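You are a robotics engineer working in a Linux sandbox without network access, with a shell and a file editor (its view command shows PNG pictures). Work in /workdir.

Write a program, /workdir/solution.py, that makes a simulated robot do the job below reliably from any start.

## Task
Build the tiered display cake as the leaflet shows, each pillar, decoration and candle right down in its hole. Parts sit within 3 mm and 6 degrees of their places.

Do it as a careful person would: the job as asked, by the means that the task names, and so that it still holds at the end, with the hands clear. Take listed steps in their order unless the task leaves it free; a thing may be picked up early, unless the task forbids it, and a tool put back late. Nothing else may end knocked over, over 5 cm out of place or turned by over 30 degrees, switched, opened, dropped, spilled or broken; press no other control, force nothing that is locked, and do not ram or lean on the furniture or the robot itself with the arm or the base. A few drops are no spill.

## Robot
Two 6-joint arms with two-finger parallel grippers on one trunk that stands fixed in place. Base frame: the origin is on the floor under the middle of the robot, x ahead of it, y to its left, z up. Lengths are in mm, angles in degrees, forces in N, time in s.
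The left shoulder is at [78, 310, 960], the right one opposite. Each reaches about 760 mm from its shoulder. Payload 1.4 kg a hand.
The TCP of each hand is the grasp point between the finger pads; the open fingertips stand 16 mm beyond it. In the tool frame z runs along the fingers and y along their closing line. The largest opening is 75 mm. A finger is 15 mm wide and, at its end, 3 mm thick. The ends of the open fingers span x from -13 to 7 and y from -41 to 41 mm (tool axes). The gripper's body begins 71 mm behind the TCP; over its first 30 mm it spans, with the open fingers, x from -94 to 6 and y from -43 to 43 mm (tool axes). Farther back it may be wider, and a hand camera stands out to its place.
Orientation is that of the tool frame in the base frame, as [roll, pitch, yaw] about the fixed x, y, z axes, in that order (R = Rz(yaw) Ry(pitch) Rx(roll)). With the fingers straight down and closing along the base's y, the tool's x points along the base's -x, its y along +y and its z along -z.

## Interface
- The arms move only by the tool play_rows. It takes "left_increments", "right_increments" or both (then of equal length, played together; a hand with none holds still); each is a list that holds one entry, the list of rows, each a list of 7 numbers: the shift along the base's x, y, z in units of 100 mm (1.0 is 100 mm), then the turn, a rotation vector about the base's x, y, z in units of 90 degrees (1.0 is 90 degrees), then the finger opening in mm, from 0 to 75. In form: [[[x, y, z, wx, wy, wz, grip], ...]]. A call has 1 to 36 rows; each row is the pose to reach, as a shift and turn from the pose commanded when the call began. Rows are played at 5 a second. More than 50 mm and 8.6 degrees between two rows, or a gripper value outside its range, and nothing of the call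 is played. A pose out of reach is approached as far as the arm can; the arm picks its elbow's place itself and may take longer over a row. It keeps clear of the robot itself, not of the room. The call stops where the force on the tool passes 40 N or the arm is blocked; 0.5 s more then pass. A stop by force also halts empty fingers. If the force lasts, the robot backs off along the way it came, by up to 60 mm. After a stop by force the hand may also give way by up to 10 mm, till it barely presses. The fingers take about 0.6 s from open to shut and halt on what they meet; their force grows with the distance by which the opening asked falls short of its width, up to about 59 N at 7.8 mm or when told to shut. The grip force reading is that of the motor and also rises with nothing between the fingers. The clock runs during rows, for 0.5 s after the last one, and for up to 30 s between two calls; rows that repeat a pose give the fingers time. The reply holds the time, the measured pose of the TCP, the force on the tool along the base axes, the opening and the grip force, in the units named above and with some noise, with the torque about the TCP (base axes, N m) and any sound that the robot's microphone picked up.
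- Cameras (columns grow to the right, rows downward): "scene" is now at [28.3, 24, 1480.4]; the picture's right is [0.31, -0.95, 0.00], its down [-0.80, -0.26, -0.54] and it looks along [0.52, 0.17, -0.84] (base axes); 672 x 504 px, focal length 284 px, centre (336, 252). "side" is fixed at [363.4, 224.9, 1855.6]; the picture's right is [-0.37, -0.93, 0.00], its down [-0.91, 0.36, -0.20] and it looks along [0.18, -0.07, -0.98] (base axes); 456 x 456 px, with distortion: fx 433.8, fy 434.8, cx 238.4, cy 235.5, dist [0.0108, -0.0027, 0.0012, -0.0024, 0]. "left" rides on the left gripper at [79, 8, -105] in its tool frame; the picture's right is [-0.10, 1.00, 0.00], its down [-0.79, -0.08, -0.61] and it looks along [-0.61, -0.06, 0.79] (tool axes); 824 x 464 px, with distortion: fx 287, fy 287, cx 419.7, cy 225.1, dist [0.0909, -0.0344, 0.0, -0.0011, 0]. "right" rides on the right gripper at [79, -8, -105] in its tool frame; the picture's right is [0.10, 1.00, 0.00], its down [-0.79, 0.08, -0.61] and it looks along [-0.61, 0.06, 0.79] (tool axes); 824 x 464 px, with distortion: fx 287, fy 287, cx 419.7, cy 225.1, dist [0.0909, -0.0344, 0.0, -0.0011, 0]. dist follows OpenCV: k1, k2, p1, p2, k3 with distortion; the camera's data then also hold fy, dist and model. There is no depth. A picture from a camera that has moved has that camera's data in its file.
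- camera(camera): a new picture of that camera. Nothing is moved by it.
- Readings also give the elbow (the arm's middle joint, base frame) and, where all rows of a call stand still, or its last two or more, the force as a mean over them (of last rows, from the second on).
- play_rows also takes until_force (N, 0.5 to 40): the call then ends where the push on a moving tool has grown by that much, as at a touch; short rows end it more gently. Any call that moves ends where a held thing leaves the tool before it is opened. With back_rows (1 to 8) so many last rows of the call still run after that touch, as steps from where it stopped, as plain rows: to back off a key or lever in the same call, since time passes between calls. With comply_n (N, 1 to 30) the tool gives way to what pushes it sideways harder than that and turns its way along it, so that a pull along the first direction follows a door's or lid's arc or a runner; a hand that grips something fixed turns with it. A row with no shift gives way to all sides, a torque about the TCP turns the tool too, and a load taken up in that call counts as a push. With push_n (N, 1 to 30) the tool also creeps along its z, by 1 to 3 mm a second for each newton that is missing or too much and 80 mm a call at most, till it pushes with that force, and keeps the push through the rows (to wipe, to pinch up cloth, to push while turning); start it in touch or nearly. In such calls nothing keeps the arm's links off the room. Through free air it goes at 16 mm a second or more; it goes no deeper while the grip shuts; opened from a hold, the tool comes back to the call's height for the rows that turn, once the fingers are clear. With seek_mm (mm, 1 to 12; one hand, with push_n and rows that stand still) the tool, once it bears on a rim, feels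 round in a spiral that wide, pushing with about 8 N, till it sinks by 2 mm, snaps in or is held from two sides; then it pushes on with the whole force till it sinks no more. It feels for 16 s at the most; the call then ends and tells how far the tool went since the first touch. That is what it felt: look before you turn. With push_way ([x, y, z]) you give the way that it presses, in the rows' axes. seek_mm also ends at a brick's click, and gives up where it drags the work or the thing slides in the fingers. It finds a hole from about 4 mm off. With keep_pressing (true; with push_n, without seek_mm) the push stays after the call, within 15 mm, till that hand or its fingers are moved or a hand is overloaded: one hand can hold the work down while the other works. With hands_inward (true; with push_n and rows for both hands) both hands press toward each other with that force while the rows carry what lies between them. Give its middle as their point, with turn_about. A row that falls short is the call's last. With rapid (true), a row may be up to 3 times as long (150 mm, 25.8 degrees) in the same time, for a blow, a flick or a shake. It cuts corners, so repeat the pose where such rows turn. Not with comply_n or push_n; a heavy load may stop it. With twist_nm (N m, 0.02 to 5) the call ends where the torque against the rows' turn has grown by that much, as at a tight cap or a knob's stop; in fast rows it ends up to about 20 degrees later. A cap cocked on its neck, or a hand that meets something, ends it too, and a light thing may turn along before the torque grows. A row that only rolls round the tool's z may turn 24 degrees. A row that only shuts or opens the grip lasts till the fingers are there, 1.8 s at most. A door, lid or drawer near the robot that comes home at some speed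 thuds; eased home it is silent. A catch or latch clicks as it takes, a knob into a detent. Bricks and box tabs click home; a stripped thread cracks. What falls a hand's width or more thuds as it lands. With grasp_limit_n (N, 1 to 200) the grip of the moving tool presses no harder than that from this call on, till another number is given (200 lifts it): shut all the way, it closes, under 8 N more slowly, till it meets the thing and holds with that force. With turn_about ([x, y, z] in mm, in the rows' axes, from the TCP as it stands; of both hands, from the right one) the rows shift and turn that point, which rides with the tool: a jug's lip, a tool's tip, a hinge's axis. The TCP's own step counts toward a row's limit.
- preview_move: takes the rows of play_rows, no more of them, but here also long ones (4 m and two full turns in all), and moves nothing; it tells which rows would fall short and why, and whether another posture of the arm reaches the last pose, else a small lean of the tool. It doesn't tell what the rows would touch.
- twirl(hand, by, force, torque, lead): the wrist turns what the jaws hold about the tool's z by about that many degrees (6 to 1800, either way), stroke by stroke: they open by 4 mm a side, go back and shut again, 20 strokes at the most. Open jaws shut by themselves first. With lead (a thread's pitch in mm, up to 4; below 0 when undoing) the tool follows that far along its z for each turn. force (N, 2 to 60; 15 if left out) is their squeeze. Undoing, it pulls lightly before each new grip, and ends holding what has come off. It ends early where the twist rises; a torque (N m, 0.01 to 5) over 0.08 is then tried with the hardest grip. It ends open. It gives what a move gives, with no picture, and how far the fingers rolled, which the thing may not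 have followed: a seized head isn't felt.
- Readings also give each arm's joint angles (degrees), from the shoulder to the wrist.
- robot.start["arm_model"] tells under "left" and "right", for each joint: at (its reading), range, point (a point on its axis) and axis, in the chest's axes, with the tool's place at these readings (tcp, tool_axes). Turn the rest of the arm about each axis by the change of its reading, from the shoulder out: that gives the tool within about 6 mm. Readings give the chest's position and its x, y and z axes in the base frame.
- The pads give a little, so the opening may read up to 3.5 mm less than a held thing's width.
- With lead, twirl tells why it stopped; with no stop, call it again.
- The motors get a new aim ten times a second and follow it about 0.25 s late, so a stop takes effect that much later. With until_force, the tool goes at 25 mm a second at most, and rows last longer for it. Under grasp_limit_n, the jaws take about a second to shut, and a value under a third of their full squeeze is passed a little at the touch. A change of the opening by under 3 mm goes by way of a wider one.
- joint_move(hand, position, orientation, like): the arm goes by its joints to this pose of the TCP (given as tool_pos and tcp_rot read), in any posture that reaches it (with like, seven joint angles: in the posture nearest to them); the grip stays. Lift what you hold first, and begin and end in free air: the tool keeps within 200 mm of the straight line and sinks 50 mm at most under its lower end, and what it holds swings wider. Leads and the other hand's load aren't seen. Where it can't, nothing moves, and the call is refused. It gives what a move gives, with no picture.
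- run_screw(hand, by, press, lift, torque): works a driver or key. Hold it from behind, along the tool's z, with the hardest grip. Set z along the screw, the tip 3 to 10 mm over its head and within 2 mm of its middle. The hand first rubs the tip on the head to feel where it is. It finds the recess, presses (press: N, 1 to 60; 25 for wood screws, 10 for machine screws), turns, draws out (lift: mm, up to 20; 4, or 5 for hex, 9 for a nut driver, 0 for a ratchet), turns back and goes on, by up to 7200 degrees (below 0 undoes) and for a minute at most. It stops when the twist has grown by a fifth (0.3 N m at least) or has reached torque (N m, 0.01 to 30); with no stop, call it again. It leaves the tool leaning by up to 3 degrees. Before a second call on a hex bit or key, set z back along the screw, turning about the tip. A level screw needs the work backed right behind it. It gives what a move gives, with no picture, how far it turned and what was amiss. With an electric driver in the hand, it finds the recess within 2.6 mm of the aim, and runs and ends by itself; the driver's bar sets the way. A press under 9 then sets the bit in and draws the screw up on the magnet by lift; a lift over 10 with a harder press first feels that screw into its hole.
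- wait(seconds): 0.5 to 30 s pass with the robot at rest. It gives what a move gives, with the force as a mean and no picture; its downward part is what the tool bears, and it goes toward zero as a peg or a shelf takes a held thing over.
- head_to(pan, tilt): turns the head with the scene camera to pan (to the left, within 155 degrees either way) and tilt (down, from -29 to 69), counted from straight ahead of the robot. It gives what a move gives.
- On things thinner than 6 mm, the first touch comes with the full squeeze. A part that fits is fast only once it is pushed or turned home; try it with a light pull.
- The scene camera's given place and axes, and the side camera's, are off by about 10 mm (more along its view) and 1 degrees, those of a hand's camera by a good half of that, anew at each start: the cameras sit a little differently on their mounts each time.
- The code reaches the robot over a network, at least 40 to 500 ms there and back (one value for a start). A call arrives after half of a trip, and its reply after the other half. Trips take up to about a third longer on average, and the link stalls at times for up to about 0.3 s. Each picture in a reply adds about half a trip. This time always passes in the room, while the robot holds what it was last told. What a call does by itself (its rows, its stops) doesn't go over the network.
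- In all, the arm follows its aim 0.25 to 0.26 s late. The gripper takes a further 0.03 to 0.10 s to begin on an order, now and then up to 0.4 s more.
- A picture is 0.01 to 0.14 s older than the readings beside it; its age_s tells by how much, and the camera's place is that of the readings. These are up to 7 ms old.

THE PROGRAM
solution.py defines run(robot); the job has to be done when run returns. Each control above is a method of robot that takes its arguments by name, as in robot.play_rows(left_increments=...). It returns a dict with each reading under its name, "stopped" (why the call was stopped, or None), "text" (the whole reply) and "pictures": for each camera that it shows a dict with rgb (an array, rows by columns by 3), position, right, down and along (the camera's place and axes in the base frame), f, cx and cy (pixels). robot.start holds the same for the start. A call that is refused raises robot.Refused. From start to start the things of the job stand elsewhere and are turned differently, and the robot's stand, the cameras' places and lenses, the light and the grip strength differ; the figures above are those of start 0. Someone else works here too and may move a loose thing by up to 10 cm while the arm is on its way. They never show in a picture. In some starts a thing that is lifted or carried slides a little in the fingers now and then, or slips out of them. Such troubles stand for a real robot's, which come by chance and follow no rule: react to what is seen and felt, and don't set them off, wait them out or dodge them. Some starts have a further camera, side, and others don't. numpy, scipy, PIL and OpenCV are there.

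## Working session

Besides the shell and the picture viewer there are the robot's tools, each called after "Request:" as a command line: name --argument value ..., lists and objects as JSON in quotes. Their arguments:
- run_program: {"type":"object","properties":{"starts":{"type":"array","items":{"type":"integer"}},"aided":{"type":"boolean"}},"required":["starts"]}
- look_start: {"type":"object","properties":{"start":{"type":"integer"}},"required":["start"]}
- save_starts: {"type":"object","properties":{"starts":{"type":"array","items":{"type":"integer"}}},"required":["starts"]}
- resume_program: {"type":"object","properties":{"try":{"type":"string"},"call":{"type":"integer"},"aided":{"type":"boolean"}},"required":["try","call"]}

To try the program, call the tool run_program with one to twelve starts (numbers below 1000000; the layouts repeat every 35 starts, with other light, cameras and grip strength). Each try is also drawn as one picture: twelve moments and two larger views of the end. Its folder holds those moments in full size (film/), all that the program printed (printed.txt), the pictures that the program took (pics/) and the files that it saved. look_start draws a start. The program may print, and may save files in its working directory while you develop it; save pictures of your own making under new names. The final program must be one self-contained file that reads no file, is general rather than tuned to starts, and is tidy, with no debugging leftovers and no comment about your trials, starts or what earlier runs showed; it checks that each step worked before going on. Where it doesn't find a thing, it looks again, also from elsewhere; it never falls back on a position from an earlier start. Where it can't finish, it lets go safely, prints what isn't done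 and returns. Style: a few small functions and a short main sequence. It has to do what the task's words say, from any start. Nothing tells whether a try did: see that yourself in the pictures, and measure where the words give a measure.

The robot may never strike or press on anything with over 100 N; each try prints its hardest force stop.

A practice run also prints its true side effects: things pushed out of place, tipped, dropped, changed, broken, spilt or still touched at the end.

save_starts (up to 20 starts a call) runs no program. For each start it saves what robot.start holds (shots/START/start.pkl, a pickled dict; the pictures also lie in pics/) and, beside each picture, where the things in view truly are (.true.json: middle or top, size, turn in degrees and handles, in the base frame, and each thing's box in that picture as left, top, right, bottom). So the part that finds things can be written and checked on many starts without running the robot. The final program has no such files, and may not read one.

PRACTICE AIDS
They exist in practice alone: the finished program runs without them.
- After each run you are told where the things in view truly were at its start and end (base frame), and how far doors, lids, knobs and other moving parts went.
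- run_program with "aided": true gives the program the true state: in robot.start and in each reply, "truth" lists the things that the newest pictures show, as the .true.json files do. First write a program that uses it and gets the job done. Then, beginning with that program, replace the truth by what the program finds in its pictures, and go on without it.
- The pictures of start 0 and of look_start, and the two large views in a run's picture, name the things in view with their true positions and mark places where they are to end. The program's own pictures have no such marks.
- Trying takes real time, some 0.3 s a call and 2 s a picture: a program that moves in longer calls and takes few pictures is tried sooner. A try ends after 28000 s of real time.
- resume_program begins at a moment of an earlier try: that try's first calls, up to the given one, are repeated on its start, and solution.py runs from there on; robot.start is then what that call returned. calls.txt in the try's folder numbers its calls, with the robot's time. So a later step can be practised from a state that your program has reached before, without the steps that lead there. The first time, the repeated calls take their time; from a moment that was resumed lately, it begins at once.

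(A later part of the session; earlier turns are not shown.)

```bash
cd /workdir; cat src/h_plan.py src/i_pick.py src/k_fallen.py
```

```text
# ---------------------------------------------------------------- choosing a grasp

LEANS = np.arange(10, 76, 5)
HEADINGS = np.arange(0, 360, 7.5)
HOVER = 5.0         # how far a peg's tip stands over its hole while it is lined up
CHANCE = np.random.default_rng(0)


@dataclass
class Grasp:
    arm: Arm
    part: Thing
    hold: np.ndarray        # the tool in the part's frame
    room: float
    score: float


@dataclass
class Plan:
    arm: Arm
    part: Thing
    parent: Thing
    seat: np.ndarray        # the part in its new parent's frame
    tilt: float             # how far it is tipped about its lower end on its way in


def grasp_on(kind, heading, lean):
    return tool_pose(kind.grip * UP, heading, lean) @ pose(-np.array(kind.pinch))


@lru_cache
def all_grasps(kind):
    return np.array([[grasp_on(kind, heading, lean) for heading in HEADINGS] for lean in LEANS])


def wide_open(kind):
    return min(75, kind.width + 20)


def just_open(kind):
    return min(75, kind.width + 7)


def rate(world, arm, part, tools, gap, lifts, mark, variety):
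    """The hand's clearance and ease for a table of tool poses on a part; it counts if its camera sees the mark."""
    others = world.standing(but=part.family())
    solids = solids_of(others) + [TRUNK]
    room, ease = np.full((2, *tools.shape[:2]), -99.0)
    for row, frames in enumerate(tools):
        fine = [column for column, tool in enumerate(frames)
                if arm.slack(shifted(tool, lifts[-1] * UP)) > 4 and arm.slack(tool) > 4]
        if fine:
            room[row, fine] = np.min([clearance(arm.clouds([shifted(tool, lift * UP) for tool in frames[fine]], gap), solids)
                                      for lift in lifts], 0)
        for column, tool in zip(fine, frames[fine]):
            joints, _, slack = arm.solve(tool)
            ease[row, column] = min(slack, 30) / 8 - abs(joints[4]) / 50 - abs(angle_between(tool[:3, 2], -UP) - 42) / 25
    eyes = (tools @ arm.camera)[..., :3, 3].reshape(-1, 3) + (lifts[-1] - 3) * UP
    in_view = ~hidden(mark, eyes, model_of(others)).reshape(room.shape)
    return room, ease + room.clip(max=20) / 4 + 4 * in_view + CHANCE.normal(0, variety, tools.shape[1])


def rate_at_source(world, arm, part, variety):
    kind, lifts = part.kind, (4, part.sunk + 8)
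    mark = apply(part.frame, (kind.grip - 5) * UP)
    return rate(world, arm, part, part.frame @ all_grasps(kind), wide_open(kind), lifts, mark, variety)


def rate_at_place(world, arm, part, seat, holds, variety):
    kind = part.kind
    lifts, mouth = (min(8, kind.peg / 2), kind.peg + HOVER + 3), apply(seat, (kind.bottom + kind.peg + 2) * UP)
    return rate(world, arm, part, seat @ holds, just_open(kind), lifts, mouth, variety)


def worth_of(room):
    return 3 * room.clip(max=6) + room.clip(max=14)


def fitting(kind, turns):
    """Which of these turns leave a part right for its place."""
    return turns % 180 == 0 if kind.period else np.ones(turns.shape, bool)


def best_grasp(world, parts, seat, variety):
    """The arm, part and hold with the most room, both at the part and at its place."""
    kind, grasps = parts[0].kind, []
    allowed = fitting(kind, HEADINGS[:, None] - HEADINGS)
    if kind is HEART:
        allowed &= fitting(kind, HEADINGS)[:, None]     # gripped square, it lines itself up between the pads
    for arm in world.arms:
        there, ease_there = rate_at_place(world, arm, parts[0], seat, all_grasps(kind), variety)
        for part in parts:
            here, ease_here = rate_at_source(world, arm, part, variety)
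            room = np.where(allowed, np.minimum(here[:, :, None], there[:, None, :]), -99)
            score = worth_of(room) + ease_here[:, :, None] + ease_there[:, None, :]
            lean, first, second = np.unravel_index(score.argmax(), score.shape)
            grasps.append(Grasp(arm, part, all_grasps(kind)[lean, first], room[lean, first, second], score.max()))
            grasps[-1].note = (LEANS[lean], wrapped(HEADINGS[first]), wrapped(HEADINGS[second]), here[lean, first], there[lean, second])  # DEV
    return max(grasps, key=lambda grasp: grasp.score)


def tipped_hold(part, tilt):
    """The tool in the frame of an upright part, if the part that it holds is in truth tipped about its lower end."""
    hold, tip = inverse(part.local), part.kind.bottom * UP
    return pose(tip, tilt * hold[:3, 1]) @ pose(-tip) @ hold


def best_plan(world, part, parent, seat, variety):
    """Turns a held part, and tips it a little if need be, so that the hand has most room at its place."""
    tilts = np.array([0] if part.kind.stand else [0, 4, -4] if part.kind is CANDLE else [0, 4, -4, 8, -8])
    turns = [upright((0, 0, 0), turn) for turn in HEADINGS[fitting(part.kind, HEADINGS)]]
    holds = np.array([[turn @ tipped_hold(part, tilt) for turn in turns] for tilt in tilts])
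    room, ease = rate_at_place(world, part.parent, part, parent.frame @ seat, holds, variety)
    row, column = np.unravel_index((worth_of(room) + ease - 1.5 * abs(tilts)[:, None]).argmax(), room.shape)
    LOG('SEATING', tilts[row], wrapped(bearing((parent.frame @ seat @ holds[row, column])[:3, 2])), room[row, column], room[0].max())
    if room[row, column] < -3:
        raise Trouble(f'the hand has no room to put in the {part.kind.name}')
    return Plan(part.parent, part, parent, seat @ turns[column], tilts[row])


def working_place(world, cake):
    """Where the cake is within easy reach, safely on the table and clear of the racks."""
    x = max(world.table_edge + 105, 455)
    places = [np.array([x, y, cake.frame[2, 3]]) for y in cake.frame[1, 3] + np.arange(-120, 121, 10)]
    rim, others = circle(36) * 118 - 60 * UP, solids_of(world.standing(but=cake.family()))

    def worth(place):
        way = [pose(spot) for spot in np.linspace(origin(cake.frame), place, 6)[1:]]
        room = clearance(clouds(way, rim), others, 50, floor=0)
        return min(room.min(), 15) * 5 + room[-1] - abs(place[1] - 190) / 8
    return max(places, key=worth)



# ---------------------------------------------------------------- picking up

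ARM_DOUBT = spread(2, 0.7, 0.7)


def in_its_place(part):
    return spread(0.6, 0.2 if part.kind.stand else 1.5, 0.7)


def in_the_hand(arm, part, slide=1.0, depth=0.25):
    """How a held part may have slid and swung between the pads; depth is along the hand camera's view."""
    view = unit((part.kind.pinch - origin(arm.camera)) * (1, 0, 1))
    axes = np.kron(np.eye(2), arm.frame[:3, :3] @ np.c_[np.cross((0, 1, 0), view), (0, 1, 0), view])
    doubt = np.diag(np.array([2 * slide, 0.5, depth, 1.2, 3 * slide, 1.2]) ** 2)
    return carried(axes @ doubt @ axes.T, arm.frame @ pose(part.kind.pinch), part.frame)


def locate(world, arm, part, slip, turn):
    """Sights what a part stands in, and then the part itself."""
    shot = sight(world, arm, part.root, slip, turn)
    if part.parent:
        adjust(world, {arm: shot}, [part.root, part], {arm: ARM_DOUBT, part: in_its_place(part)}, (5, 3.5, 2.5, 2))


def overlook(world, grasp):
    """A pose well above a part, in a posture like the grasp's, from which the hand's camera sees it."""
    arm, part, tool = grasp.arm, grasp.part, grasp.part.frame @ grasp.hold
    target, marks = apply(part.frame, part.kind.grip * UP), axis_marks(part.kind, part.frame)
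    frames = [above(world, arm, tool, 110, 70), *viewpoints(arm, target, (35, 50))]
    rooms = clearance(arm.clouds(frames), obstacles(world, arm))
    screens = model_of(world.standing(but=part.root.family()))

    def cost(frame, room):
        camera = frame @ arm.camera
        askance = angle_between(camera[:3, 2], target - origin(camera))
        faults = max(0, 25 - room) + max(0, askance - 28) + max(0, target[2] + 90 - frame[2, 3])
        return 10 * faults + 150 * hidden(origin(camera), marks, screens).mean() + length(arm.joints(frame) - arm.joints(tool))
    LOG('  overlook', np.argmin([*map(cost, frames, rooms)]), min(map(cost, frames, rooms)), cost(frames[0], rooms[0]))
    return frames[np.argmin([*map(cost, frames, rooms)])]


def stands_as_planned(world, grasp):
    """Looks at the part from well above; tells whether it stands where it was thought to."""
    arm, part, before = grasp.arm, grasp.part, grasp.part.frame
    rest(world, world.other(arm))
    travel(world, arm, overlook(world, grasp))
    sight(world, arm, part.root, 11, 6)
    return length(origin(part.frame) - origin(before)) < 12


def find_in_hand(world, part, shots):
    """Finds a held part anew, in case it has slid or swung between the pads."""
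    arm, before, stereo, screens = part.parent, part.frame, len(shots) > 1, world.screens([part])
    pinch, closing, axis = apply(arm.frame, part.kind.pinch), arm.frame[:3, 1], before[:3, 2]
    turns = [*np.outer((5, -5), np.cross(closing, axis)), *np.outer((10, -10, 20, -20, 32, -32), closing)]
    slides = [before, slide_onto(shots[arm], part.kind.model, before, in_the_hand(arm, part, 3), screens, 30),
              shifted(before, -7 * axis), shifted(before, 7 * axis)]
    expected = sum(len(visible_outline(shot, model_of([part]), screens)[0]) for shot in shots.values())
    best, best_frame = FAIR_SHARE, before
    for start in slides + [pose(pinch, turn) @ pose(-pinch) @ before for turn in turns]:
        part.correct(start)
        doubts = {part: in_the_hand(arm, part, 1.5, 3 if stereo else 0.25)}
        matches = np.concatenate([*adjust(world, shots, [part], doubts, (10, 7, 5, 3.5, 2.5, 2)).values()])
        share = matches.sum() / max(len(matches), expected, 45) - 0.1 * (start is not before)
        LOG('     try', step_between(before, part.frame), share, len(matches))
        if share > best:
            best, best_frame = share, part.frame
        if best > 0.85 or start is slides[-1] and best > (0.72 if stereo else 0.62):
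            break
    part.correct(best_frame)
    LOG('  in hand', len(shots), step_between(before, part.frame), best)


def holds(arm, kind):
    return -5 < arm.gap - kind.width < 4


def take_hold(world, arm, part, hold):
    """Closes the hand on a part, with the tool at this pose in the part's frame."""
    kind = part.kind
    over = kind.top - kind.grip + 22

    def tool(lift):
        return arm.tipped(shifted(part.frame @ hold, lift * UP), apply(part.frame, kind.grip * UP) + lift * UP)

    arm.grip(wide_open(kind))
    travel(world, arm, tool(over + 10))
    locate(world, arm, part, 7, 3)
    arm.follow(straight_path(arm.frame, tool(over), 8) + straight_path(tool(over), tool(4), 10))
    locate(world, arm, part, 3, 1)
    arm.settle(tool(0), within=1.2)
    LOG(' grasp miss', step_between(part.frame @ hold, arm.frame))
    before = arm.frame
    arm.grip(0, grasp_limit_n=kind.squeeze)
    LOG(' gripped', kind.name, arm.gap, step_between(before, arm.frame), arm.reply[arm.side + '_finger_force'])
    if not holds(arm, kind):
        let_go(arm, kind)
        raise Lost(part)


def let_go(arm, kind):
    arm.grip(max(just_open(kind), arm.gap + 6))
    arm.move(via(arm, arm.frame, arm.frame[2, 3] + kind.top - kind.grip + 22, 0), pace=8)


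def pick(world, grasp):
    arm, part = grasp.arm, grasp.part
    rest(world, world.other(arm))
    take_hold(world, arm, part, grasp.hold)
    rise = part.sunk + 15
    if part.root is not world.cake:
        part.source = part.parent, part.local
    part.put(part.frame, arm)
    part.local = shifted(part.local, (0, -apply(part.local, part.kind.grip * UP)[1], 0))
    top = arm.tipped(shifted(arm.frame, rise * UP), origin(part.frame) + rise * UP)
    arm.move(top, pace=6)
    LOG(' lifted', arm.gap, step_between(top, arm.frame), np.array(arm.reply[arm.side + '_contact_force']))
    find_in_hand(world, part, {arm: arm.look()})

# ---------------------------------------------------------------- finding what has fallen

def stands_on_table(thing):
    return thing.kind.stand and abs(thing.frame[2, 3] - TABLE_TOP - thing.kind.stand) < 1


def resting_poses(kind):
    """How a dropped part may stand or lie on a level, with its middle over the origin."""
    turns = [*product((76, 90, 104), range(0, 360, 15)), *product([0] if kind.stand else [], (0, 30, 60))]
    frames = [upright((0, 0, 0), yaw) @ pose(turn=(0, tilt, 0)) @ pose(-UP * (kind.bottom + kind.top) / 2) for tilt, yaw in turns]
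    return [shifted(frame, -apply(frame, kind.rims)[:, 2].min() * UP) for frame in frames]


def coloured_spots(world, shot, kind):
    """Where a picture shows patches of a kind's colour on level ground, other than its known twins."""
    tint, size = shot.rgb @ np.float32(kind.colour), 1.5 + kind.width / 6
    tint = cv2.GaussianBlur(tint, (0, 0), size) - cv2.GaussianBlur(tint, (0, 0), 3 * size)
    peaks = np.argwhere(tint == cv2.dilate(tint, np.ones((21, 21))))
    pixels = peaks[np.argsort(-tint[tuple(peaks.T)])[:60], ::-1]
    ground = solids_of(world.standing())
    twins = solids_of([thing for thing in world.standing() if thing.kind.colour == kind.colour and not thing.kind.stand])
    for ray in shot.rays(pixels):
        way = shot.eye + np.outer(np.arange(100, 900, 2), ray)
        way = way[:1 + (clearance(way[:, None], ground) < 0).argmax()]
        roomy = clearance(way[None, -1:] + 8 * UP, ground)[0] > 5 and clearance(way[None], twins, floor=0)[0] > 3
        if len(way) > 1 and roomy and world.table_edge < way[-1, 0] < world.table_edge + 480:
            yield way[-1]


def spot_fallen(world, arm, part, view):
    """The best fit of a dropped part in the picture from a pose, and what it sits in, if anything."""
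    kind, near = part.kind, origin(part.frame)
    rest(world, world.other(arm))
    travel(world, arm, above(world, arm, view, 0, 0))
    shot = arm.look()
    any(agree(world, arm, shot, thing, 10, 3) for thing in sorted(world.things, key=lambda thing: length(origin(thing.frame) - near)))
    screens = world.screens([])
    finds = [(fit(shot, kind.model, parent.frame @ pose(spot), spread((1.5, 1.5, 3), 2, 5), screens), parent)
             for parent, spot in empty_places(world.standing(), kind)]
    for spot in islice(coloured_spots(world, shot, kind), 6):
        frames = [shifted(frame, spot) for frame in resting_poses(kind)]
        finds.append((search(shot, kind.model, frames, spread((8, 8, 1), 5, 10), screens, 50 + kind.width, 3), None))
    LOG(' fallen?', *['%s %.2f(%d) %s;' % (p and p.kind.name, f.share, f.count, origin(f.frame).round()) for f, p in finds])
    best = max(finds, key=lambda find: find[0].worth, default=(Fit(part.frame, 0.0, 0), None))  # DEV
    SEEN(shot, moved(kind.model, best[0].frame), screens, kind.name, best[0].frame)
    return max(finds, key=lambda find: find[0].worth, default=(Fit(part.frame, 0.0, 0), None))


def find_fallen(world, part):
    """Looks for a dropped part from several sides, and then closely at what seems to be it."""
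    part.put(part.frame, None)
    world.things = [thing for thing in world.things if thing is not part]
    fell_at = origin(part.frame)
    for side, arm in product((0, 35, -35), sorted(world.arms, key=lambda arm: length(fell_at - arm.base))):
        arm.grip(75)
        found, parent = spot_fallen(world, arm, part, lookout(arm, fell_at, side, 20))
        if found.worth > 0.4:
            found, parent = spot_fallen(world, arm, part, lookout(arm, origin(found.frame), side, 10, 240))
        if found.worth > 0.6:
            part.put(found.frame, parent)
            world.things += [] if parent else [part]
            LOG('FOUND', part.kind.name, parent and parent.kind.name, origin(part.frame), part.frame[:3, 2] * 10)
            return
    raise Trouble(f'a fallen {part.kind.name} was not found')
```

```bash
cd /workdir; cat src/j_place.py src/k_shift.py src/l_recover.py src/z_main.py
```

```text
# ---------------------------------------------------------------- putting in place

# Only the holes in its top show how the pink tier is turned; a white pillar shows best against the table.
VIEWING_ANGLES = {PINK_TIER: (35, 45), PILLAR: (22, 35)}


def seat_of(plan, lift=0.0):
    return shifted(plan.parent.frame @ plan.seat, lift * UP)


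def tool_for(plan, lift):
    """The tool's pose with the held part this far over its seat."""
    seat = seat_of(plan, lift)
    return plan.arm.tipped(seat @ tipped_hold(plan.part, plan.tilt), apply(seat, plan.part.kind.bottom * UP))


def tip_offset(plan):
    """Where the part's lower end is, counted from where it belongs."""
    tip = plan.part.kind.bottom * UP
    return apply(plan.part.frame, tip) - apply(seat_of(plan), tip)


def side_view(world, plan, lift, variety):
    """The worth and pose of the other hand's best view of the part this far over its seat, across the first one's view."""
    arm, helper, kind = plan.arm, world.other(plan.arm), plan.part.kind
    tool, hovering = tool_for(plan, lift), seat_of(plan, lift)
    target, marks = apply(hovering, kind.bottom * UP), axis_marks(kind, hovering)
    frames = list(viewpoints(helper, target, VIEWING_ANGLES.get(kind, (10, 22, 35))))
    if not frames:
        return 0.0, None
    cloud = helper.clouds(frames)
    first_arm = arm.solids(tool_for(plan, 0)) + arm.solids(tool_for(plan, kind.peg + 60))
    clear = ((clearance(cloud, solids_of(world.standing()) + [(inverse(hovering), kind.solids), TRUNK], 40) > 30)
             & (clearance(cloud, first_arm, 60) > 48))
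    screens = moved(hand_solids(arm.gap), tool) + model_of(world.standing())

    def worth(frame):
        eye = origin(frame @ helper.camera)
        across = np.cross(unit(target - eye), unit(target - origin(tool @ arm.camera)))
        return length(across) * np.mean(~hidden(eye, marks, screens)) ** 2 * 500 / (length(target - eye) + 200)
    worths = np.array([worth(frame) if free else 0 for frame, free in zip(frames, clear)])
    LOG(' side view', lift, len(frames), worths.max())
    return worths.max(), frames[(worths * CHANCE.normal(1, variety / 8, len(frames))).argmax()]


def take_up_stations(world, plan, variety):
    """Brings the part over its place and the other hand to where it sees it; gives the arms that watch."""
    arm, helper, peg = plan.arm, world.other(plan.arm), plan.part.kind.peg
    (worth, view), lift = side_view(world, plan, peg + HOVER, variety), peg + 25
    if worth < 0.2:
        worth_higher, view_higher = side_view(world, plan, peg + 60, variety)
        if worth_higher > 1.5 * worth:
            worth, view, lift = worth_higher, view_higher, peg + 60
    travel(world, arm, via(arm, tool_for(plan, lift), 0, 0))
    if worth < 0.08:
        return [arm]
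    travel(world, helper, view)
    return [arm, helper]


def align(world, plan, shots):
    """Roughly aligns the arms with the cake; drops the helper's picture if it does not agree."""
    arm, part, root = plan.arm, plan.part, plan.parent.root
    find_in_hand(world, part, {arm: shots[arm]})
    agreed = [each for each, shot in shots.items() if agree(world, each, shot, root, 10, 3, leading=each is arm)]
    if not agreed:
        raise Lost(root)
    if arm not in agreed:
        doubt = carried(spread(8, 2, 3), arm.frame, part.frame)
        found = fit_widely(shots[agreed[0]], part.kind.model, part.frame, doubt, world.screens([part]), 35)
        LOG('  held by helper', step_between(part.frame, found.frame), found.share, found.count)
        if found.share < GOOD_SHARE or not arm.may_be_at(found.frame @ inverse(part.local)):
            raise Lost(root)
        arm.correct(found.frame @ inverse(part.local))
    return {each: shot for each, shot in shots.items() if each is arm or each in agreed}


def refine(world, plan, shots):
    """Fits the arms, the held part and its place to the pictures; tells whether all of them fit well."""
    arm, part, parent, root = plan.arm, plan.part, plan.parent, plan.parent.root
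    stereo = any(len(visible_outline(shot, model_of([part]), world.screens([part]))[0]) > 25
                 for each, shot in shots.items() if each is not arm)
    doubts = {each: ARM_DOUBT for each in shots} | {part: in_the_hand(arm, part, depth=2 if stereo else 0.25)}
    if parent is not root:
        doubts[parent] = in_its_place(parent)
    before = part.local
    matches = adjust(world, shots, [*dict.fromkeys([root, parent, part])], doubts)
    if any(refuted(matches[each, part], GOOD_SHARE) for each in shots):
        part.local = before
        return False
    return not any(refuted(np.r_[matches[each, root], matches[each, parent]], GOOD_SHARE) for each in shots)


def watch(world, plan, eyes, afresh=False):
    """Measures the held part and its place with these arms' cameras; tells whether they were seen well."""
    shots = {each: each.look() for each in eyes}
    well = not afresh and refine(world, plan, shots)
    if not well:
        if not afresh: LOG('POOR')
        shots = align(world, plan, shots)
        well = refine(world, plan, shots)
    if not well:
        LOG('POOR')
        find_in_hand(world, plan.part, shots)
        well = refine(world, plan, shots)
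    LOG(' tip', tip_offset(plan), 'tilt', step_between(seat_of(plan), plan.part.frame)[3:], well)
    return well


def line_up(world, plan, eyes):
    """Brings the part's lower end right over its hole."""
    arm, kind = plan.arm, plan.part.kind
    aim = (kind.peg + HOVER) * UP - arm.drift(apply(seat_of(plan), kind.bottom * UP)) * HOVER
    for _ in range(5):
        arm.settle(shifted(tool_for(plan, aim[2]), aim * (1, 1, 0)))
        watch(world, plan, eyes)
        miss = length((tip_offset(plan) - aim) * (1, 1, 0.3))
        if miss < 1.2:
            return
    if miss > 3:
        raise Trouble(f'the {kind.name} could not be brought over its place')


def lowest_lift(world, plan):
    """How far over its seat the part is when it is about to jam, or the opening fingers to touch something."""
    peg = plan.part.kind.peg
    lifts = np.arange(max(0, peg - 64 / max(1, abs(plan.tilt))), peg - 3)
    cloud = clouds([tool_for(plan, lift) for lift in lifts], hand_points(just_open(plan.part.kind), plan.arm.side))
    clear = clearance(cloud, solids_of(world.standing())) > 1
    return lifts[clear.argmax()] if clear.any() else lifts[-1]


def is_in(plan, lift):
    """Whether the part's lower end is in its hole, and no farther than this over its seat."""
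    off = tip_offset(plan)
    return off[2] < min(lift, plan.part.kind.peg - 3) and length(off[:2]) < 4


def insert(world, plan, eyes):
    """Lowers the part into its hole; tells whether it went in."""
    arm, peg = plan.arm, plan.part.kind.peg
    line_up(world, plan, eyes)
    arm.dip(HOVER + 10)
    watch(world, plan, eyes)
    if is_in(plan, peg):
        lift = lowest_lift(world, plan)
        arm.move(tool_for(plan, lift), pace=5)
        for enough in (lift + 4, max(lift + 4, 0.6 * peg)):
            arm.settle(tool_for(plan, lift), within=2, tries=1)
            watch(world, plan, eyes)
            if is_in(plan, enough):
                return True
    arm.move(tool_for(plan, peg + HOVER + 3), pace=6)
    return False


def seating_error(world, plan, eyes):
    """How far from its seat the part that was let go is seen to be."""
    part, shots = plan.part, {each: each.look() for each in eyes}
    for place_doubt, tilt, reaches in (((1, 1, 3), 2.5, (8, 5, 3.5, 2.5, 2)), ((4, 4, 12), 8, (30, 22, 15, 10, 7, 5, 3, 2))):
        part.correct(seat_of(plan))
        doubts = {each: ARM_DOUBT for each in eyes} | {part: spread(place_doubt, tilt / (2.5 if part.kind.stand else 1), 4)}
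        matches = adjust(world, shots, [part.root, part], doubts, reaches)
        seen = np.concatenate([matches[each, part] for each in eyes])
        LOG('SEATED', part.kind.name, seen.mean() if len(seen) else -1, len(seen), step_between(seat_of(plan), part.frame))
        if not refuted(seen, GOOD_SHARE):
            break
    if refuted(seen):
        raise Fallen(part)
    return step_between(seat_of(plan), part.frame)


def check_seat(world, plan, eyes):
    """Makes sure that the part sits right down in its place, once it has stopped rocking."""
    for _ in range(2):
        off = seating_error(world, plan, eyes)
        if off[2] < 2.5 and length(off[:2]) < 3 and length(off[3:5]) < 3 and abs(off[5]) < 4.5:
            plan.part.correct(seat_of(plan))
            return
        world.robot.wait(seconds=2)
    raise Trouble(f'the {plan.part.kind.name} does not sit right')


def place(world, part, parent, seat, variety):
    plan = best_plan(world, part, parent, seat, variety)
    arm, kind, eyes = plan.arm, part.kind, take_up_stations(world, plan, variety)
    if not watch(world, plan, eyes, afresh=True) and variety < 0.5:
        raise Trouble(f'the {kind.name} was not seen well over its place')
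    arm.move(tool_for(plan, kind.peg + HOVER + 5), pace=8)
    if not any(insert(world, plan, eyes) for _ in range(3)):
        raise Trouble(f'the {kind.name} did not go into its place')
    plan.seat = seat
    part.put(seat_of(plan), parent)
    let_go(arm, kind)
    check_seat(world, plan, eyes)




# ---------------------------------------------------------------- shifting the cake

SLIDING = 3.0       # N


def draw_near(world, attempt):
    """Draws the large tier within easy reach, by the bell in its middle."""
    arm, cake, bell = world.left, world.cake, world.cake.children[0]
    goal = working_place(world, cake)
    hold = inverse(bell.frame) @ pose(origin(bell.frame)) @ grasp_on(BELL, bearing(goal - arm.base), 40 + 2 * attempt)
    rest(world, world.right)
    take_hold(world, arm, bell, hold)
    try:
        for _ in range(3):
            way, start = (goal - origin(cake.frame)) * (1, 1, 0), arm.frame
            if length(way) < 8:
                break
            arm.follow(straight_path(start, shifted(start, way), 6), SLIDING * unit(way) - UP)
            arm.move(arm.frame)
            cake.correct(shifted(cake.frame, (origin(arm.frame) - origin(start)) * (1, 1, 0)))
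            sight(world, arm, cake, 8, 4)
            LOG('DRAWN', origin(cake.frame), yaw_of(cake.frame), 'goal', goal)
    finally:
        let_go(arm, BELL)
    if length(goal - origin(cake.frame)) > 20:
        raise Trouble('the large tier could not be drawn near')


def pushing_pose(cake, heading):
    """Both open fingertips touch the large tier's side."""
    return tool_pose(apply(upright(origin(cake.frame), heading), (-90, 0, -20)), heading, 47) @ pose((4.7, 0, -16))


def level(heading):
    return upright((0, 0, 0), heading)[:3, 0]


def pushing_heading(arm, cake, way):
    """The heading nearest to the way at which the arm gets behind the cake."""
    def cost(heading):
        behind = shifted(pushing_pose(cake, heading), -25 * level(heading))
        frames = [shifted(behind, rise * UP) for rise in (0, 50, 100, 150)]
        room = clearance(arm.clouds(frames), [TRUNK], floor=0).min()
        return abs(wrapped(heading - bearing(way))) + 10 * max(0, 20 - min(map(arm.slack, frames)), 30 - room)
    return min(np.arange(-60, 61, 5.0), key=cost)


def push_once(world, arm, cake):
    """Pushes the cake one stroke toward where it stood."""
    heading = pushing_heading(arm, cake, origin(world.home) - origin(cake.frame))
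    travel(world, arm, shifted(pushing_pose(cake, heading), -25 * level(heading)))
    sight(world, arm, cake, 12, 5)
    way, start = origin(world.home) - origin(cake.frame), pushing_pose(cake, heading)
    skew = wrapped(bearing(way) - heading)
    ahead = level(heading + np.clip(skew, -12, 12))
    stroke = np.clip(way @ ahead, 0, 90 if abs(skew) < 25 else 60)
    arm.move(shifted(start, -6 * level(heading)), pace=10)
    arm.follow(straight_path(arm.frame, shifted(start, stroke * ahead), 5), SLIDING * ahead)
    cake.correct(shifted(cake.frame, (origin(arm.frame) - origin(start)) @ ahead * ahead))
    arm.move(shifted(arm.frame, -25 * level(heading)), pace=10)
    sight(world, arm, cake, 12, 10)
    LOG('PUSHED', heading, origin(cake.frame), yaw_of(cake.frame), 'home', origin(world.home), yaw_of(world.home))


def push_home(world, attempt):
    """Pushes the finished cake back to where it stood."""
    rest(world, world.right)
    world.left.grip(75)
    for _ in range(4):
        if length(origin(world.home) - origin(world.cake.frame)) < 18 + 5 * attempt:
            return
        push_once(world, world.left, world.cake)
    raise Trouble('the cake is not back where it stood')


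# ---------------------------------------------------------------- after a mishap

def back_off(world, arm):
    """Lifts a hand out of whatever it is close to."""
    if clearance(arm.clouds([arm.frame]), solids_of(world.standing()))[0] < 25:
        arm.move(via(arm, arm.frame, arm.frame[2, 3] + 50, 0), pace=8)


def clear_hands(world):
    for arm in world.arms:
        back_off(world, arm)
    for arm in sorted(world.arms, key=lambda arm: len(arm.children)):
        rest(world, arm)


def free_arm(world, place):
    """The empty hand that is nearest to a place."""
    return min(world.arms, key=lambda arm: (len(arm.children), length(place - arm.base)))


def free_spot(world, part):
    """A pose on the table for a held part, where it and the hand are clear of all else."""
    arm, hold = part.parent, inverse(part.local)
    places = box_corners(world.table_edge + np.arange(80, 400, 40), np.arange(-200, 600, 40), [TABLE_TOP - part.kind.bottom])
    frames = [upright(place, bearing(place - arm.base) - bearing(hold[:3, 2])) for place in places]
    room = clearance(arm.clouds([frame @ hold for frame in frames]), solids_of(world.standing()), 60, floor=0)
    return frames[np.minimum(room, [arm.slack(frame @ hold) for frame in frames]).argmax()]


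def set_down(world, part, frame):
    """Lowers a held part onto the table and lets go of it."""
    arm = part.parent
    tool = frame @ inverse(part.local)
    travel(world, arm, via(arm, tool, tool[2, 3] + 40, 0))
    arm.move(shifted(tool, -2 * UP), pace=5)
    part.put(frame, None)
    if part not in world.things:
        world.things.append(part)
    let_go(arm, part.kind)


def put_back(world, part):
    """Returns a held part to where it was taken from."""
    rack, spot = part.source
    if not rack:
        return set_down(world, part, spot)
    shallow = shifted(spot, UP * max(0, -spot[2, 3] - part.kind.peg))
    place(world, part, rack, shallow, 1)
    part.local = spot


def recover(world, mishap):
    """Gets the hands clear, and finds again what was lost."""
    clear_hands(world)
    if isinstance(mishap, Lost):
        thing = mishap.thing if isinstance(mishap, Fallen) else mishap.thing.root
        if isinstance(mishap, Fallen) or thing not in world.things or not stands_on_table(thing):
            find_fallen(world, thing)
        else:
            find_again(world, free_arm(world, origin(thing.frame)), thing)
    clear_hands(world)


def persist(world, step, *arguments, tries=7):
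    """Attempts a step, recovering from each mishap; tells whether it worked."""
    mishap = None
    for attempt in range(tries):
        try:
            if mishap:
                recover(world, mishap)
            step(world, attempt, *arguments)
            return True
        except (Trouble, world.robot.Refused) as trouble:
            LOG('TROUBLE', trouble)
            CHECK(world, 'trouble')
            mishap = trouble
    print('Not done:', mishap)
    return False


# ---------------------------------------------------------------- the job

LEAFLET = {BELL: 1, PILLAR: 4, ROSE: 4, PINK_TIER: 1, SMALL_TIER: 1, HOLDER: 4, CANDLE: 4, HEART: 1}


def prepare(world, attempt):
    for arm in world.arms:
        calibrate(arm)
        arm.follow(joint_path(arm, arm.frame, resting_pose(arm)))
    world.things = []
    things = [world.cake, Thing(PINK_TIER), Thing(SMALL_TIER), full_rack(HIGH_RACK), full_rack(LOW_RACK)]
    margin = table_margin(survey(world, things), origin(world.cake.frame))
    LOG('SURVEY', *[np.r_[origin(t.frame)[:2], yaw_of(t.frame)] for t in things], margin)
    for arm in (world.right, world.left):
        rest(world, world.other(arm))
        find_bias(world, arm, world.cake)
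    world.home = world.cake.frame
    world.table_edge = world.home[0, 3] - margin
    CHECK(world, 'prepared')


def places_to_fill(world, kind):
    """The places on the cake that still lack a part of this kind, the farthest first."""
    return sorted(empty_places(world.cake.family(), kind),
                  key=lambda place: -length(apply(place[0].frame, place[1]) - world.left.base))


def fetch(world, kind, parent, spot, variety):
    """Picks up a part for this place; one that sits badly there is taken out again."""
    parts = occupants(parent, kind, spot) or [thing for thing in world.standing()
                                              if thing.kind is kind and thing.root is not world.cake]
    if not parts:
        raise Lost(Thing(kind, world.cake.frame), 'is missing')
    for _ in range(2):
        grasp = best_grasp(world, parts, parent.frame @ pose(spot), variety)
        LOG('PLAN', kind.name, grasp.arm.side, np.array(grasp.note), origin(grasp.part.frame))
        if grasp.room < -5:
            raise Lost(grasp.part, 'is out of reach')
        if stands_as_planned(world, grasp):
            break
    pick(world, grasp)


def install(world, attempt, kind, parent, spot):
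    """Takes a part to its place; after two misses it is put back and taken anew."""
    variety = min(attempt / 2, 2)
    if world.held() and attempt % 2 == 0:
        put_back(world, world.held()[0])
    if not world.held():
        fetch(world, kind, parent, spot, variety)
    place(world, world.held()[0], parent, pose(spot), variety)


def leaning_candles(world):
    """Looks at the candles from two sides; gives those that lean."""
    seats = {thing: thing.local for thing in world.cake.family() if thing.kind is CANDLE}
    for arm in world.arms:
        rest(world, world.other(arm))
        find_again(world, arm, world.cake)
        shots = {arm: sight(world, arm, world.cake, 3, 1)}
        for candle in seats:
            m = adjust(world, shots, [candle], {candle: spread(1.5, 5, 1)})[arm, candle]
            LOG('   candle', arm.side, m.mean() if len(m) else -1, len(m), step_between(candle.parent.frame @ seats[candle], candle.frame))
        SEEN(shots[arm], model_of(seats), world.screens(seats), 'candles', world.cake.frame @ pose((0, 0, 160)))
    leaning = [candle for candle in seats if angle_between(candle.frame[:3, 2], UP) > 4.5]
    for candle in seats.keys() - leaning:
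        candle.local = seats[candle]
    return leaning


def straighten_candles(world, attempt):
    for candle in leaning_candles(world):
        LOG('TROUBLE LEANING', origin(candle.frame), candle.frame[:3, 2])
        persist(world, install, CANDLE, candle.parent, HOLDER.places[CANDLE][0], tries=3)


def build(world):
    """Follows the leaflet; tells whether it came to its end."""
    for kind in LEAFLET:
        for parent, spot in places_to_fill(world, kind):
            if not persist(world, install, kind, parent, spot):
                return False
            CHECK(world, kind.name)
            if kind is BELL:
                persist(world, draw_near)
                CHECK(world, 'drawn')
    return True


def finish(world, attempt):
    """Lets go of whatever is still held, and takes both hands away."""
    for part in world.held():
        if attempt < 2:
            put_back(world, part)
        else:
            set_down(world, part, free_spot(world, part))
    clear_hands(world)


def report(world):
    for kind, count in LEAFLET.items():
        missing = count - sum(thing.kind is kind for thing in world.cake.family())
        if missing:
            print(f'Not on the cake: {missing} x {kind.name}')


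def run(robot):
    world = START(robot)
    if (world.things or persist(world, prepare, tries=2)) and build(world):
        persist(world, push_home, tries=3)
        persist(world, straighten_candles, tries=2)
    persist(world, finish, tries=4)
    report(world)
    CHECK(world, 'END')
```

```bash
cd /workdir; ls runs/036_start78 | head -20; sed -n 18,26p runs/036_start78/calls.txt | cut -c1-400; grep -h "would meet" runs/*/log.txt | cut -c1-260 | sort | uniq -c | sort -rn | head -30; grep -l "would meet" runs/*/log.txt; cat w/dev.py; cat w/cases.py
```

```text
calls.txt
film
film.png
log.txt
pics
printed.txt
seen0001.pkl
seen0002.pkl
seen0003.pkl
seen0004.pkl
seen0005.pkl
seen0006.pkl
seen0007.pkl
seen0008.pkl
seen0009.pkl
seen0010.pkl
seen0011.pkl
seen0012.pkl
seen0013.pkl
seen0014.pkl
18 58.8 s camera
19 65.9 s play_rows
20 69.9 s play_rows
21 69.9 s camera
22 72.7 s play_rows
23 78.3 s play_rows
24 82.0 s play_rows
25 82.1 s camera
26 86.2 s play_rows
      1 SHORT 850 ["left hand out of reach, approached as far as the arm can: row 14 (row 14: the arm would meet the robot's body; short by 11.0 mm and 1.0 degrees)"]
      1 SHORT 772 ['left hand out of reach, approached as far as the arm can: row 1 (row 1: the arm would meet the other arm; short by 9.0 mm and 1.0 degrees)']
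      1 SHORT 769 ['left hand out of reach, approached as far as the arm can: row 1 (row 1: the arm would meet the other arm; short by 10.0 mm and 4.0 degrees)']
      1 SHORT 768 ['left hand out of reach, approached as far as the arm can: row 1 (row 1: the arm would meet the other arm; short by 10.0 mm and 4.0 degrees)']
      1 SHORT 767 ['left hand out of reach, approached as far as the arm can: row 1 (row 1: the arm would meet the other arm; short by 10.0 mm and 4.0 degrees)']
      1 SHORT 764 ['left hand out of reach, approached as far as the arm can: row 1 (row 1: the arm would meet the other arm; short by 10.0 mm and 4.0 degrees)']
      1 SHORT 763 ['left hand out of reach, approached as far as the arm can: row 1 (row 1: the arm would meet the other arm; short by 10.0 mm and 4.0 degrees)']
      1 SHORT 762 ['left hand out of reach, approached as far as the arm can: row 1 (row 1: the arm would meet the other arm; short by 9.0 mm and 4.0 degrees)']
      1 SHORT 759 ['left hand out of reach, approached as far as the arm can: row 1 (row 1: the arm would meet the other arm; short by 10.0 mm and 4.0 degrees)']
      1 SHORT 759 ["left hand out of reach, approached as far as the arm can: row 14 (row 14: the arm would meet the robot's body; short by 8.0 mm and 0.0 degrees)"]
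      1 SHORT 758 ['left hand out of reach, approached as far as the arm can: row 1 (row 1: the arm would meet the other arm; short by 10.0 mm and 4.0 degrees)']
      1 SHORT 757 ['left hand out of reach, approached as far as the arm can: row 1 (row 1: the arm would meet the other arm; short by 10.0 mm and 4.0 degrees)']
      1 SHORT 754 ['left hand out of reach, approached as far as the arm can: row 6 (row 6: the arm would meet the other arm; short by 3.0 mm and 1.0 degrees)']
      1 SHORT 753 ['left hand out of reach, approached as far as the arm can: row 1 (row 1: the arm would meet the other arm; short by 24.0 mm and 4.0 degrees)']
      1 SHORT 752 ['left hand out of reach, approached as far as the arm can: row 1 (row 1: the arm would meet the other arm; short by 24.0 mm and 4.0 degrees)']
      1 SHORT 749 ['left hand out of reach, approached as far as the arm can: row 1 (row 1: the arm would meet the other arm; short by 24.0 mm and 4.0 degrees)']
      1 SHORT 748 ['left hand out of reach, approached as far as the arm can: row 1 (row 1: the arm would meet the other arm; short by 24.0 mm and 4.0 degrees)']
      1 SHORT 747 ['left hand out of reach, approached as far as the arm can: row 1 (row 1: the arm would meet the other arm; short by 16.0 mm and 3.0 degrees)']
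      1 SHORT 746 ['left hand out of reach, approached as far as the arm can: row 3 (row 3: the arm would meet the other arm; short by 5.0 mm and 1.0 degrees)']
      1 SHORT 721 ["left hand out of reach, approached as far as the arm can: row 14 (row 14: the arm would meet the robot's body; short by 13.0 mm and 0.0 degrees)"]
      1 SHORT 464 ["right hand out of reach, approached as far as the arm can: row 26 (row 26: the arm would meet the robot's body; short by 32.0 mm and 4.0 degrees)"]
      1 SHORT 460 ["right hand out of reach, approached as far as the arm can: row 26 (row 26: the arm would meet the robot's body; short by 33.0 mm and 4.0 degrees)"]
      1 SHORT 456 ["right hand out of reach, approached as far as the arm can: row 26 (row 26: the arm would meet the robot's body; short by 33.0 mm and 4.0 degrees)"]
      1 SHORT 452 ["right hand out of reach, approached as far as the arm can: row 26 (row 26: the arm would meet the robot's body; short by 31.0 mm and 3.0 degrees)"]
      1 SHORT 448 ["right hand out of reach, approached as far as the arm can: row 26 (row 26: the arm would meet the robot's body; short by 26.0 mm and 3.0 degrees)"]
      1 SHORT 43 ["left hand out of reach, approached as far as the arm can: row 9 (row 9: the arm would meet the robot's body; short by 3.0 mm and 1.0 degrees)"]
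      1 SHORT 22 ["left hand out of reach, approached as far as the arm can: row 9 (row 9: the arm would meet the robot's body; short by 6.0 mm and 2.0 degrees)"]
      1 SHORT 206 ["right hand out of reach, approached as far as the arm can: row 13 (row 13: the arm would meet the robot's body; short by 6.0 mm and 0.0 degrees)"]
      1 SHORT 1831 ["left hand out of reach, approached as far as the arm can: row 2 (row 2: the arm would meet the robot's body; short by 19.0 mm and 1.0 degrees)"]
      1 SHORT 1830 ["left hand out of reach, approached as far as the arm can: row 2 (row 2: the arm would meet the robot's body; short by 19.0 mm and 1.0 degrees)"]
runs/024_start7/log.txt
runs/026_start27/log.txt
runs/026_start5/log.txt
runs/028_start10/log.txt
runs/028_start14/log.txt
runs/028_start5/log.txt
runs/028_start52/log.txt
runs/028_start53/log.txt
runs/028_start54/log.txt
runs/028_start55/log.txt
runs/028_start56/log.txt
runs/034_start68/log.txt
runs/034_start71/log.txt
runs/036_start77/log.txt
runs/036_start78/log.txt

import pickle, time, base64, os, traceback
_T0=time.time(); _C=[0]; _CLK=[0]
def LOG(*a):
    with np.printoptions(suppress=True,precision=1,linewidth=200,floatmode='fixed'): print(*[('%.2f'%x if isinstance(x,float) else x) for x in a],file=open('log.txt','a'))
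_N=[0]
def SEEN(shot,model,screens,name,at):
    _N[0]+=1; pix=visible_outline(shot,model,screens)[1]
    pickle.dump(dict(name=name,rgb=cv2.imencode('.jpg',shot.rgb.astype(np.uint8)[...,::-1],[1,97])[1],frame=shot.frame,focal=shot.focal,centre=shot.centre,dist=shot.dist,pix=pix,frames=[at]),open('seen%04d.pkl'%_N[0],'wb')); LOG('      #%d'%_N[0])
class _Counted:
    def __init__(s,r): s.r=r; s.start=r.start; s.Refused=r.Refused
    def __getattr__(s,n):
        def f(**k):
            _C[0]+=1; out=getattr(s.r,n)(**k); _CLK[0]=out.get('time_s',_CLK[0])
            if out.get('stopped'): LOG('STOPPED',_C[0],out['stopped'])
            if n=='play_rows' and 'short by' in out['text']: LOG('SHORT',_C[0],[l for l in out['text'].splitlines() if 'short by' in l])
            for l in out['text'].splitlines():
                if n!='preview_move' and any(w in l.lower() for w in ('sound','heard','thud','click')): LOG('SOUND',_C[0],l)
            if out.get('truth'): print(repr((_C[0],k.get('camera'),out['truth'])),file=open('truth.txt','a'))
            return out
        return f
_KINDS=lambda:{k.name:k for k in globals().values() if isinstance(k,Kind)}
def CHECK(world,name):
    keep=[world.robot]+[getattr(a,'reply',None) for a in world.arms]
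    class P(pickle.Pickler):
        def persistent_id(s,o):
            if isinstance(o,Kind): return ('kind',o.name)
            if o is world.robot: return ('robot',)
            if isinstance(o,type) and o.__name__ in ('World','Arm','Thing'): return ('class',o.__name__)
    for a in world.arms: vars(a).pop('reply',None)
    P(open('state%04d.pkl'%_C[0],'wb')).dump((_C[0],world)); LOG('CHECK',name,'call',_C[0],'sim',_CLK[0],'real %.0f cpu %.0f'%(time.time()-_T0,time.process_time()))
    for a,r in zip(world.arms,keep[1:]): a.reply=r
RESUME=None
def START(robot):
    robot=_Counted(robot)
    if not RESUME: return World(robot)
    import io
    class U(pickle.Unpickler):
        def persistent_load(s,i): return robot if i[0]=='robot' else _KINDS()[i[1]] if i[0]=='kind' else globals()[i[1]]
    _C[0],W=U(io.BytesIO(base64.b64decode(RESUME))).load(); return W
"""test cases: pictures with a known world"""
from lib import *
import re
KINDS={k.name:k for k in list(globals().values()) if isinstance(k,Kind)}
def restore(path):
    class U(pickle.Unpickler):
        def persistent_load(s,i): return None if i[0]=='robot' else KINDS[i[1]] if i[0]=='kind' else globals()[i[1]]
    st=U(open(path,'rb')).load()
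    if isinstance(st,tuple): return st[1]
    for d in st['arms']: d.update(bias=np.zeros(6),angles=arm_joints(d['base'],d['reading'])[0])
    W=World.__new__(World); W.robot=None; W.arms=[]
    for d in st['arms']:
        a=Arm.__new__(Arm); vars(a).update(d,robot=None,children=[]); W.arms.append(a)
    W.left,W.right=W.arms=tuple(W.arms); every=[Thing(KINDS[n]) for n,_,_ in st['things']]
    for t,(n,l,p) in zip(every,st['things']):
        t.local=l; t.parent=None if p is None else getattr(W,p) if isinstance(p,str) else every[p]
        if t.parent: t.parent.children.append(t)
    W.things=[every[i] for i in st['roots']]; vars(W).update(st['rest']); return W
def cases(prefix):
    for d in sorted(glob.glob(f'/workdir/runs/{prefix}*')):
        L=open(d+'/log.txt').read().splitlines()
        for i,l in enumerate(L):
            if l.startswith('SEATED') and L[i+1].startswith('CHECK') and L[i-2].strip().startswith('#'):
                call=int(re.search(r'call (\d+)',L[i+1]).group(1)); adj=L[i-3]
                for k,m in enumerate(re.finditer(r'([lr])/large tier ([\d.]+)',adj)):
                    if float(m.group(2))>0.55:
                        W=restore(d+'/state%04d.pkl'%call); n=int(L[i-2+k].strip()[1:])
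                        yield os.path.basename(d),n,W,(W.left if m.group(1)=='l' else W.right),seen(os.path.basename(d),n),k==0
def state(run,name,k=0):
    L=[l for l in open(rundir(run)+'/log.txt') if l.startswith('CHECK '+name)]
    return restore(rundir(run)+'/state%04d.pkl'%int(re.search(r'call (\d+)',L[k]).group(1)))
```

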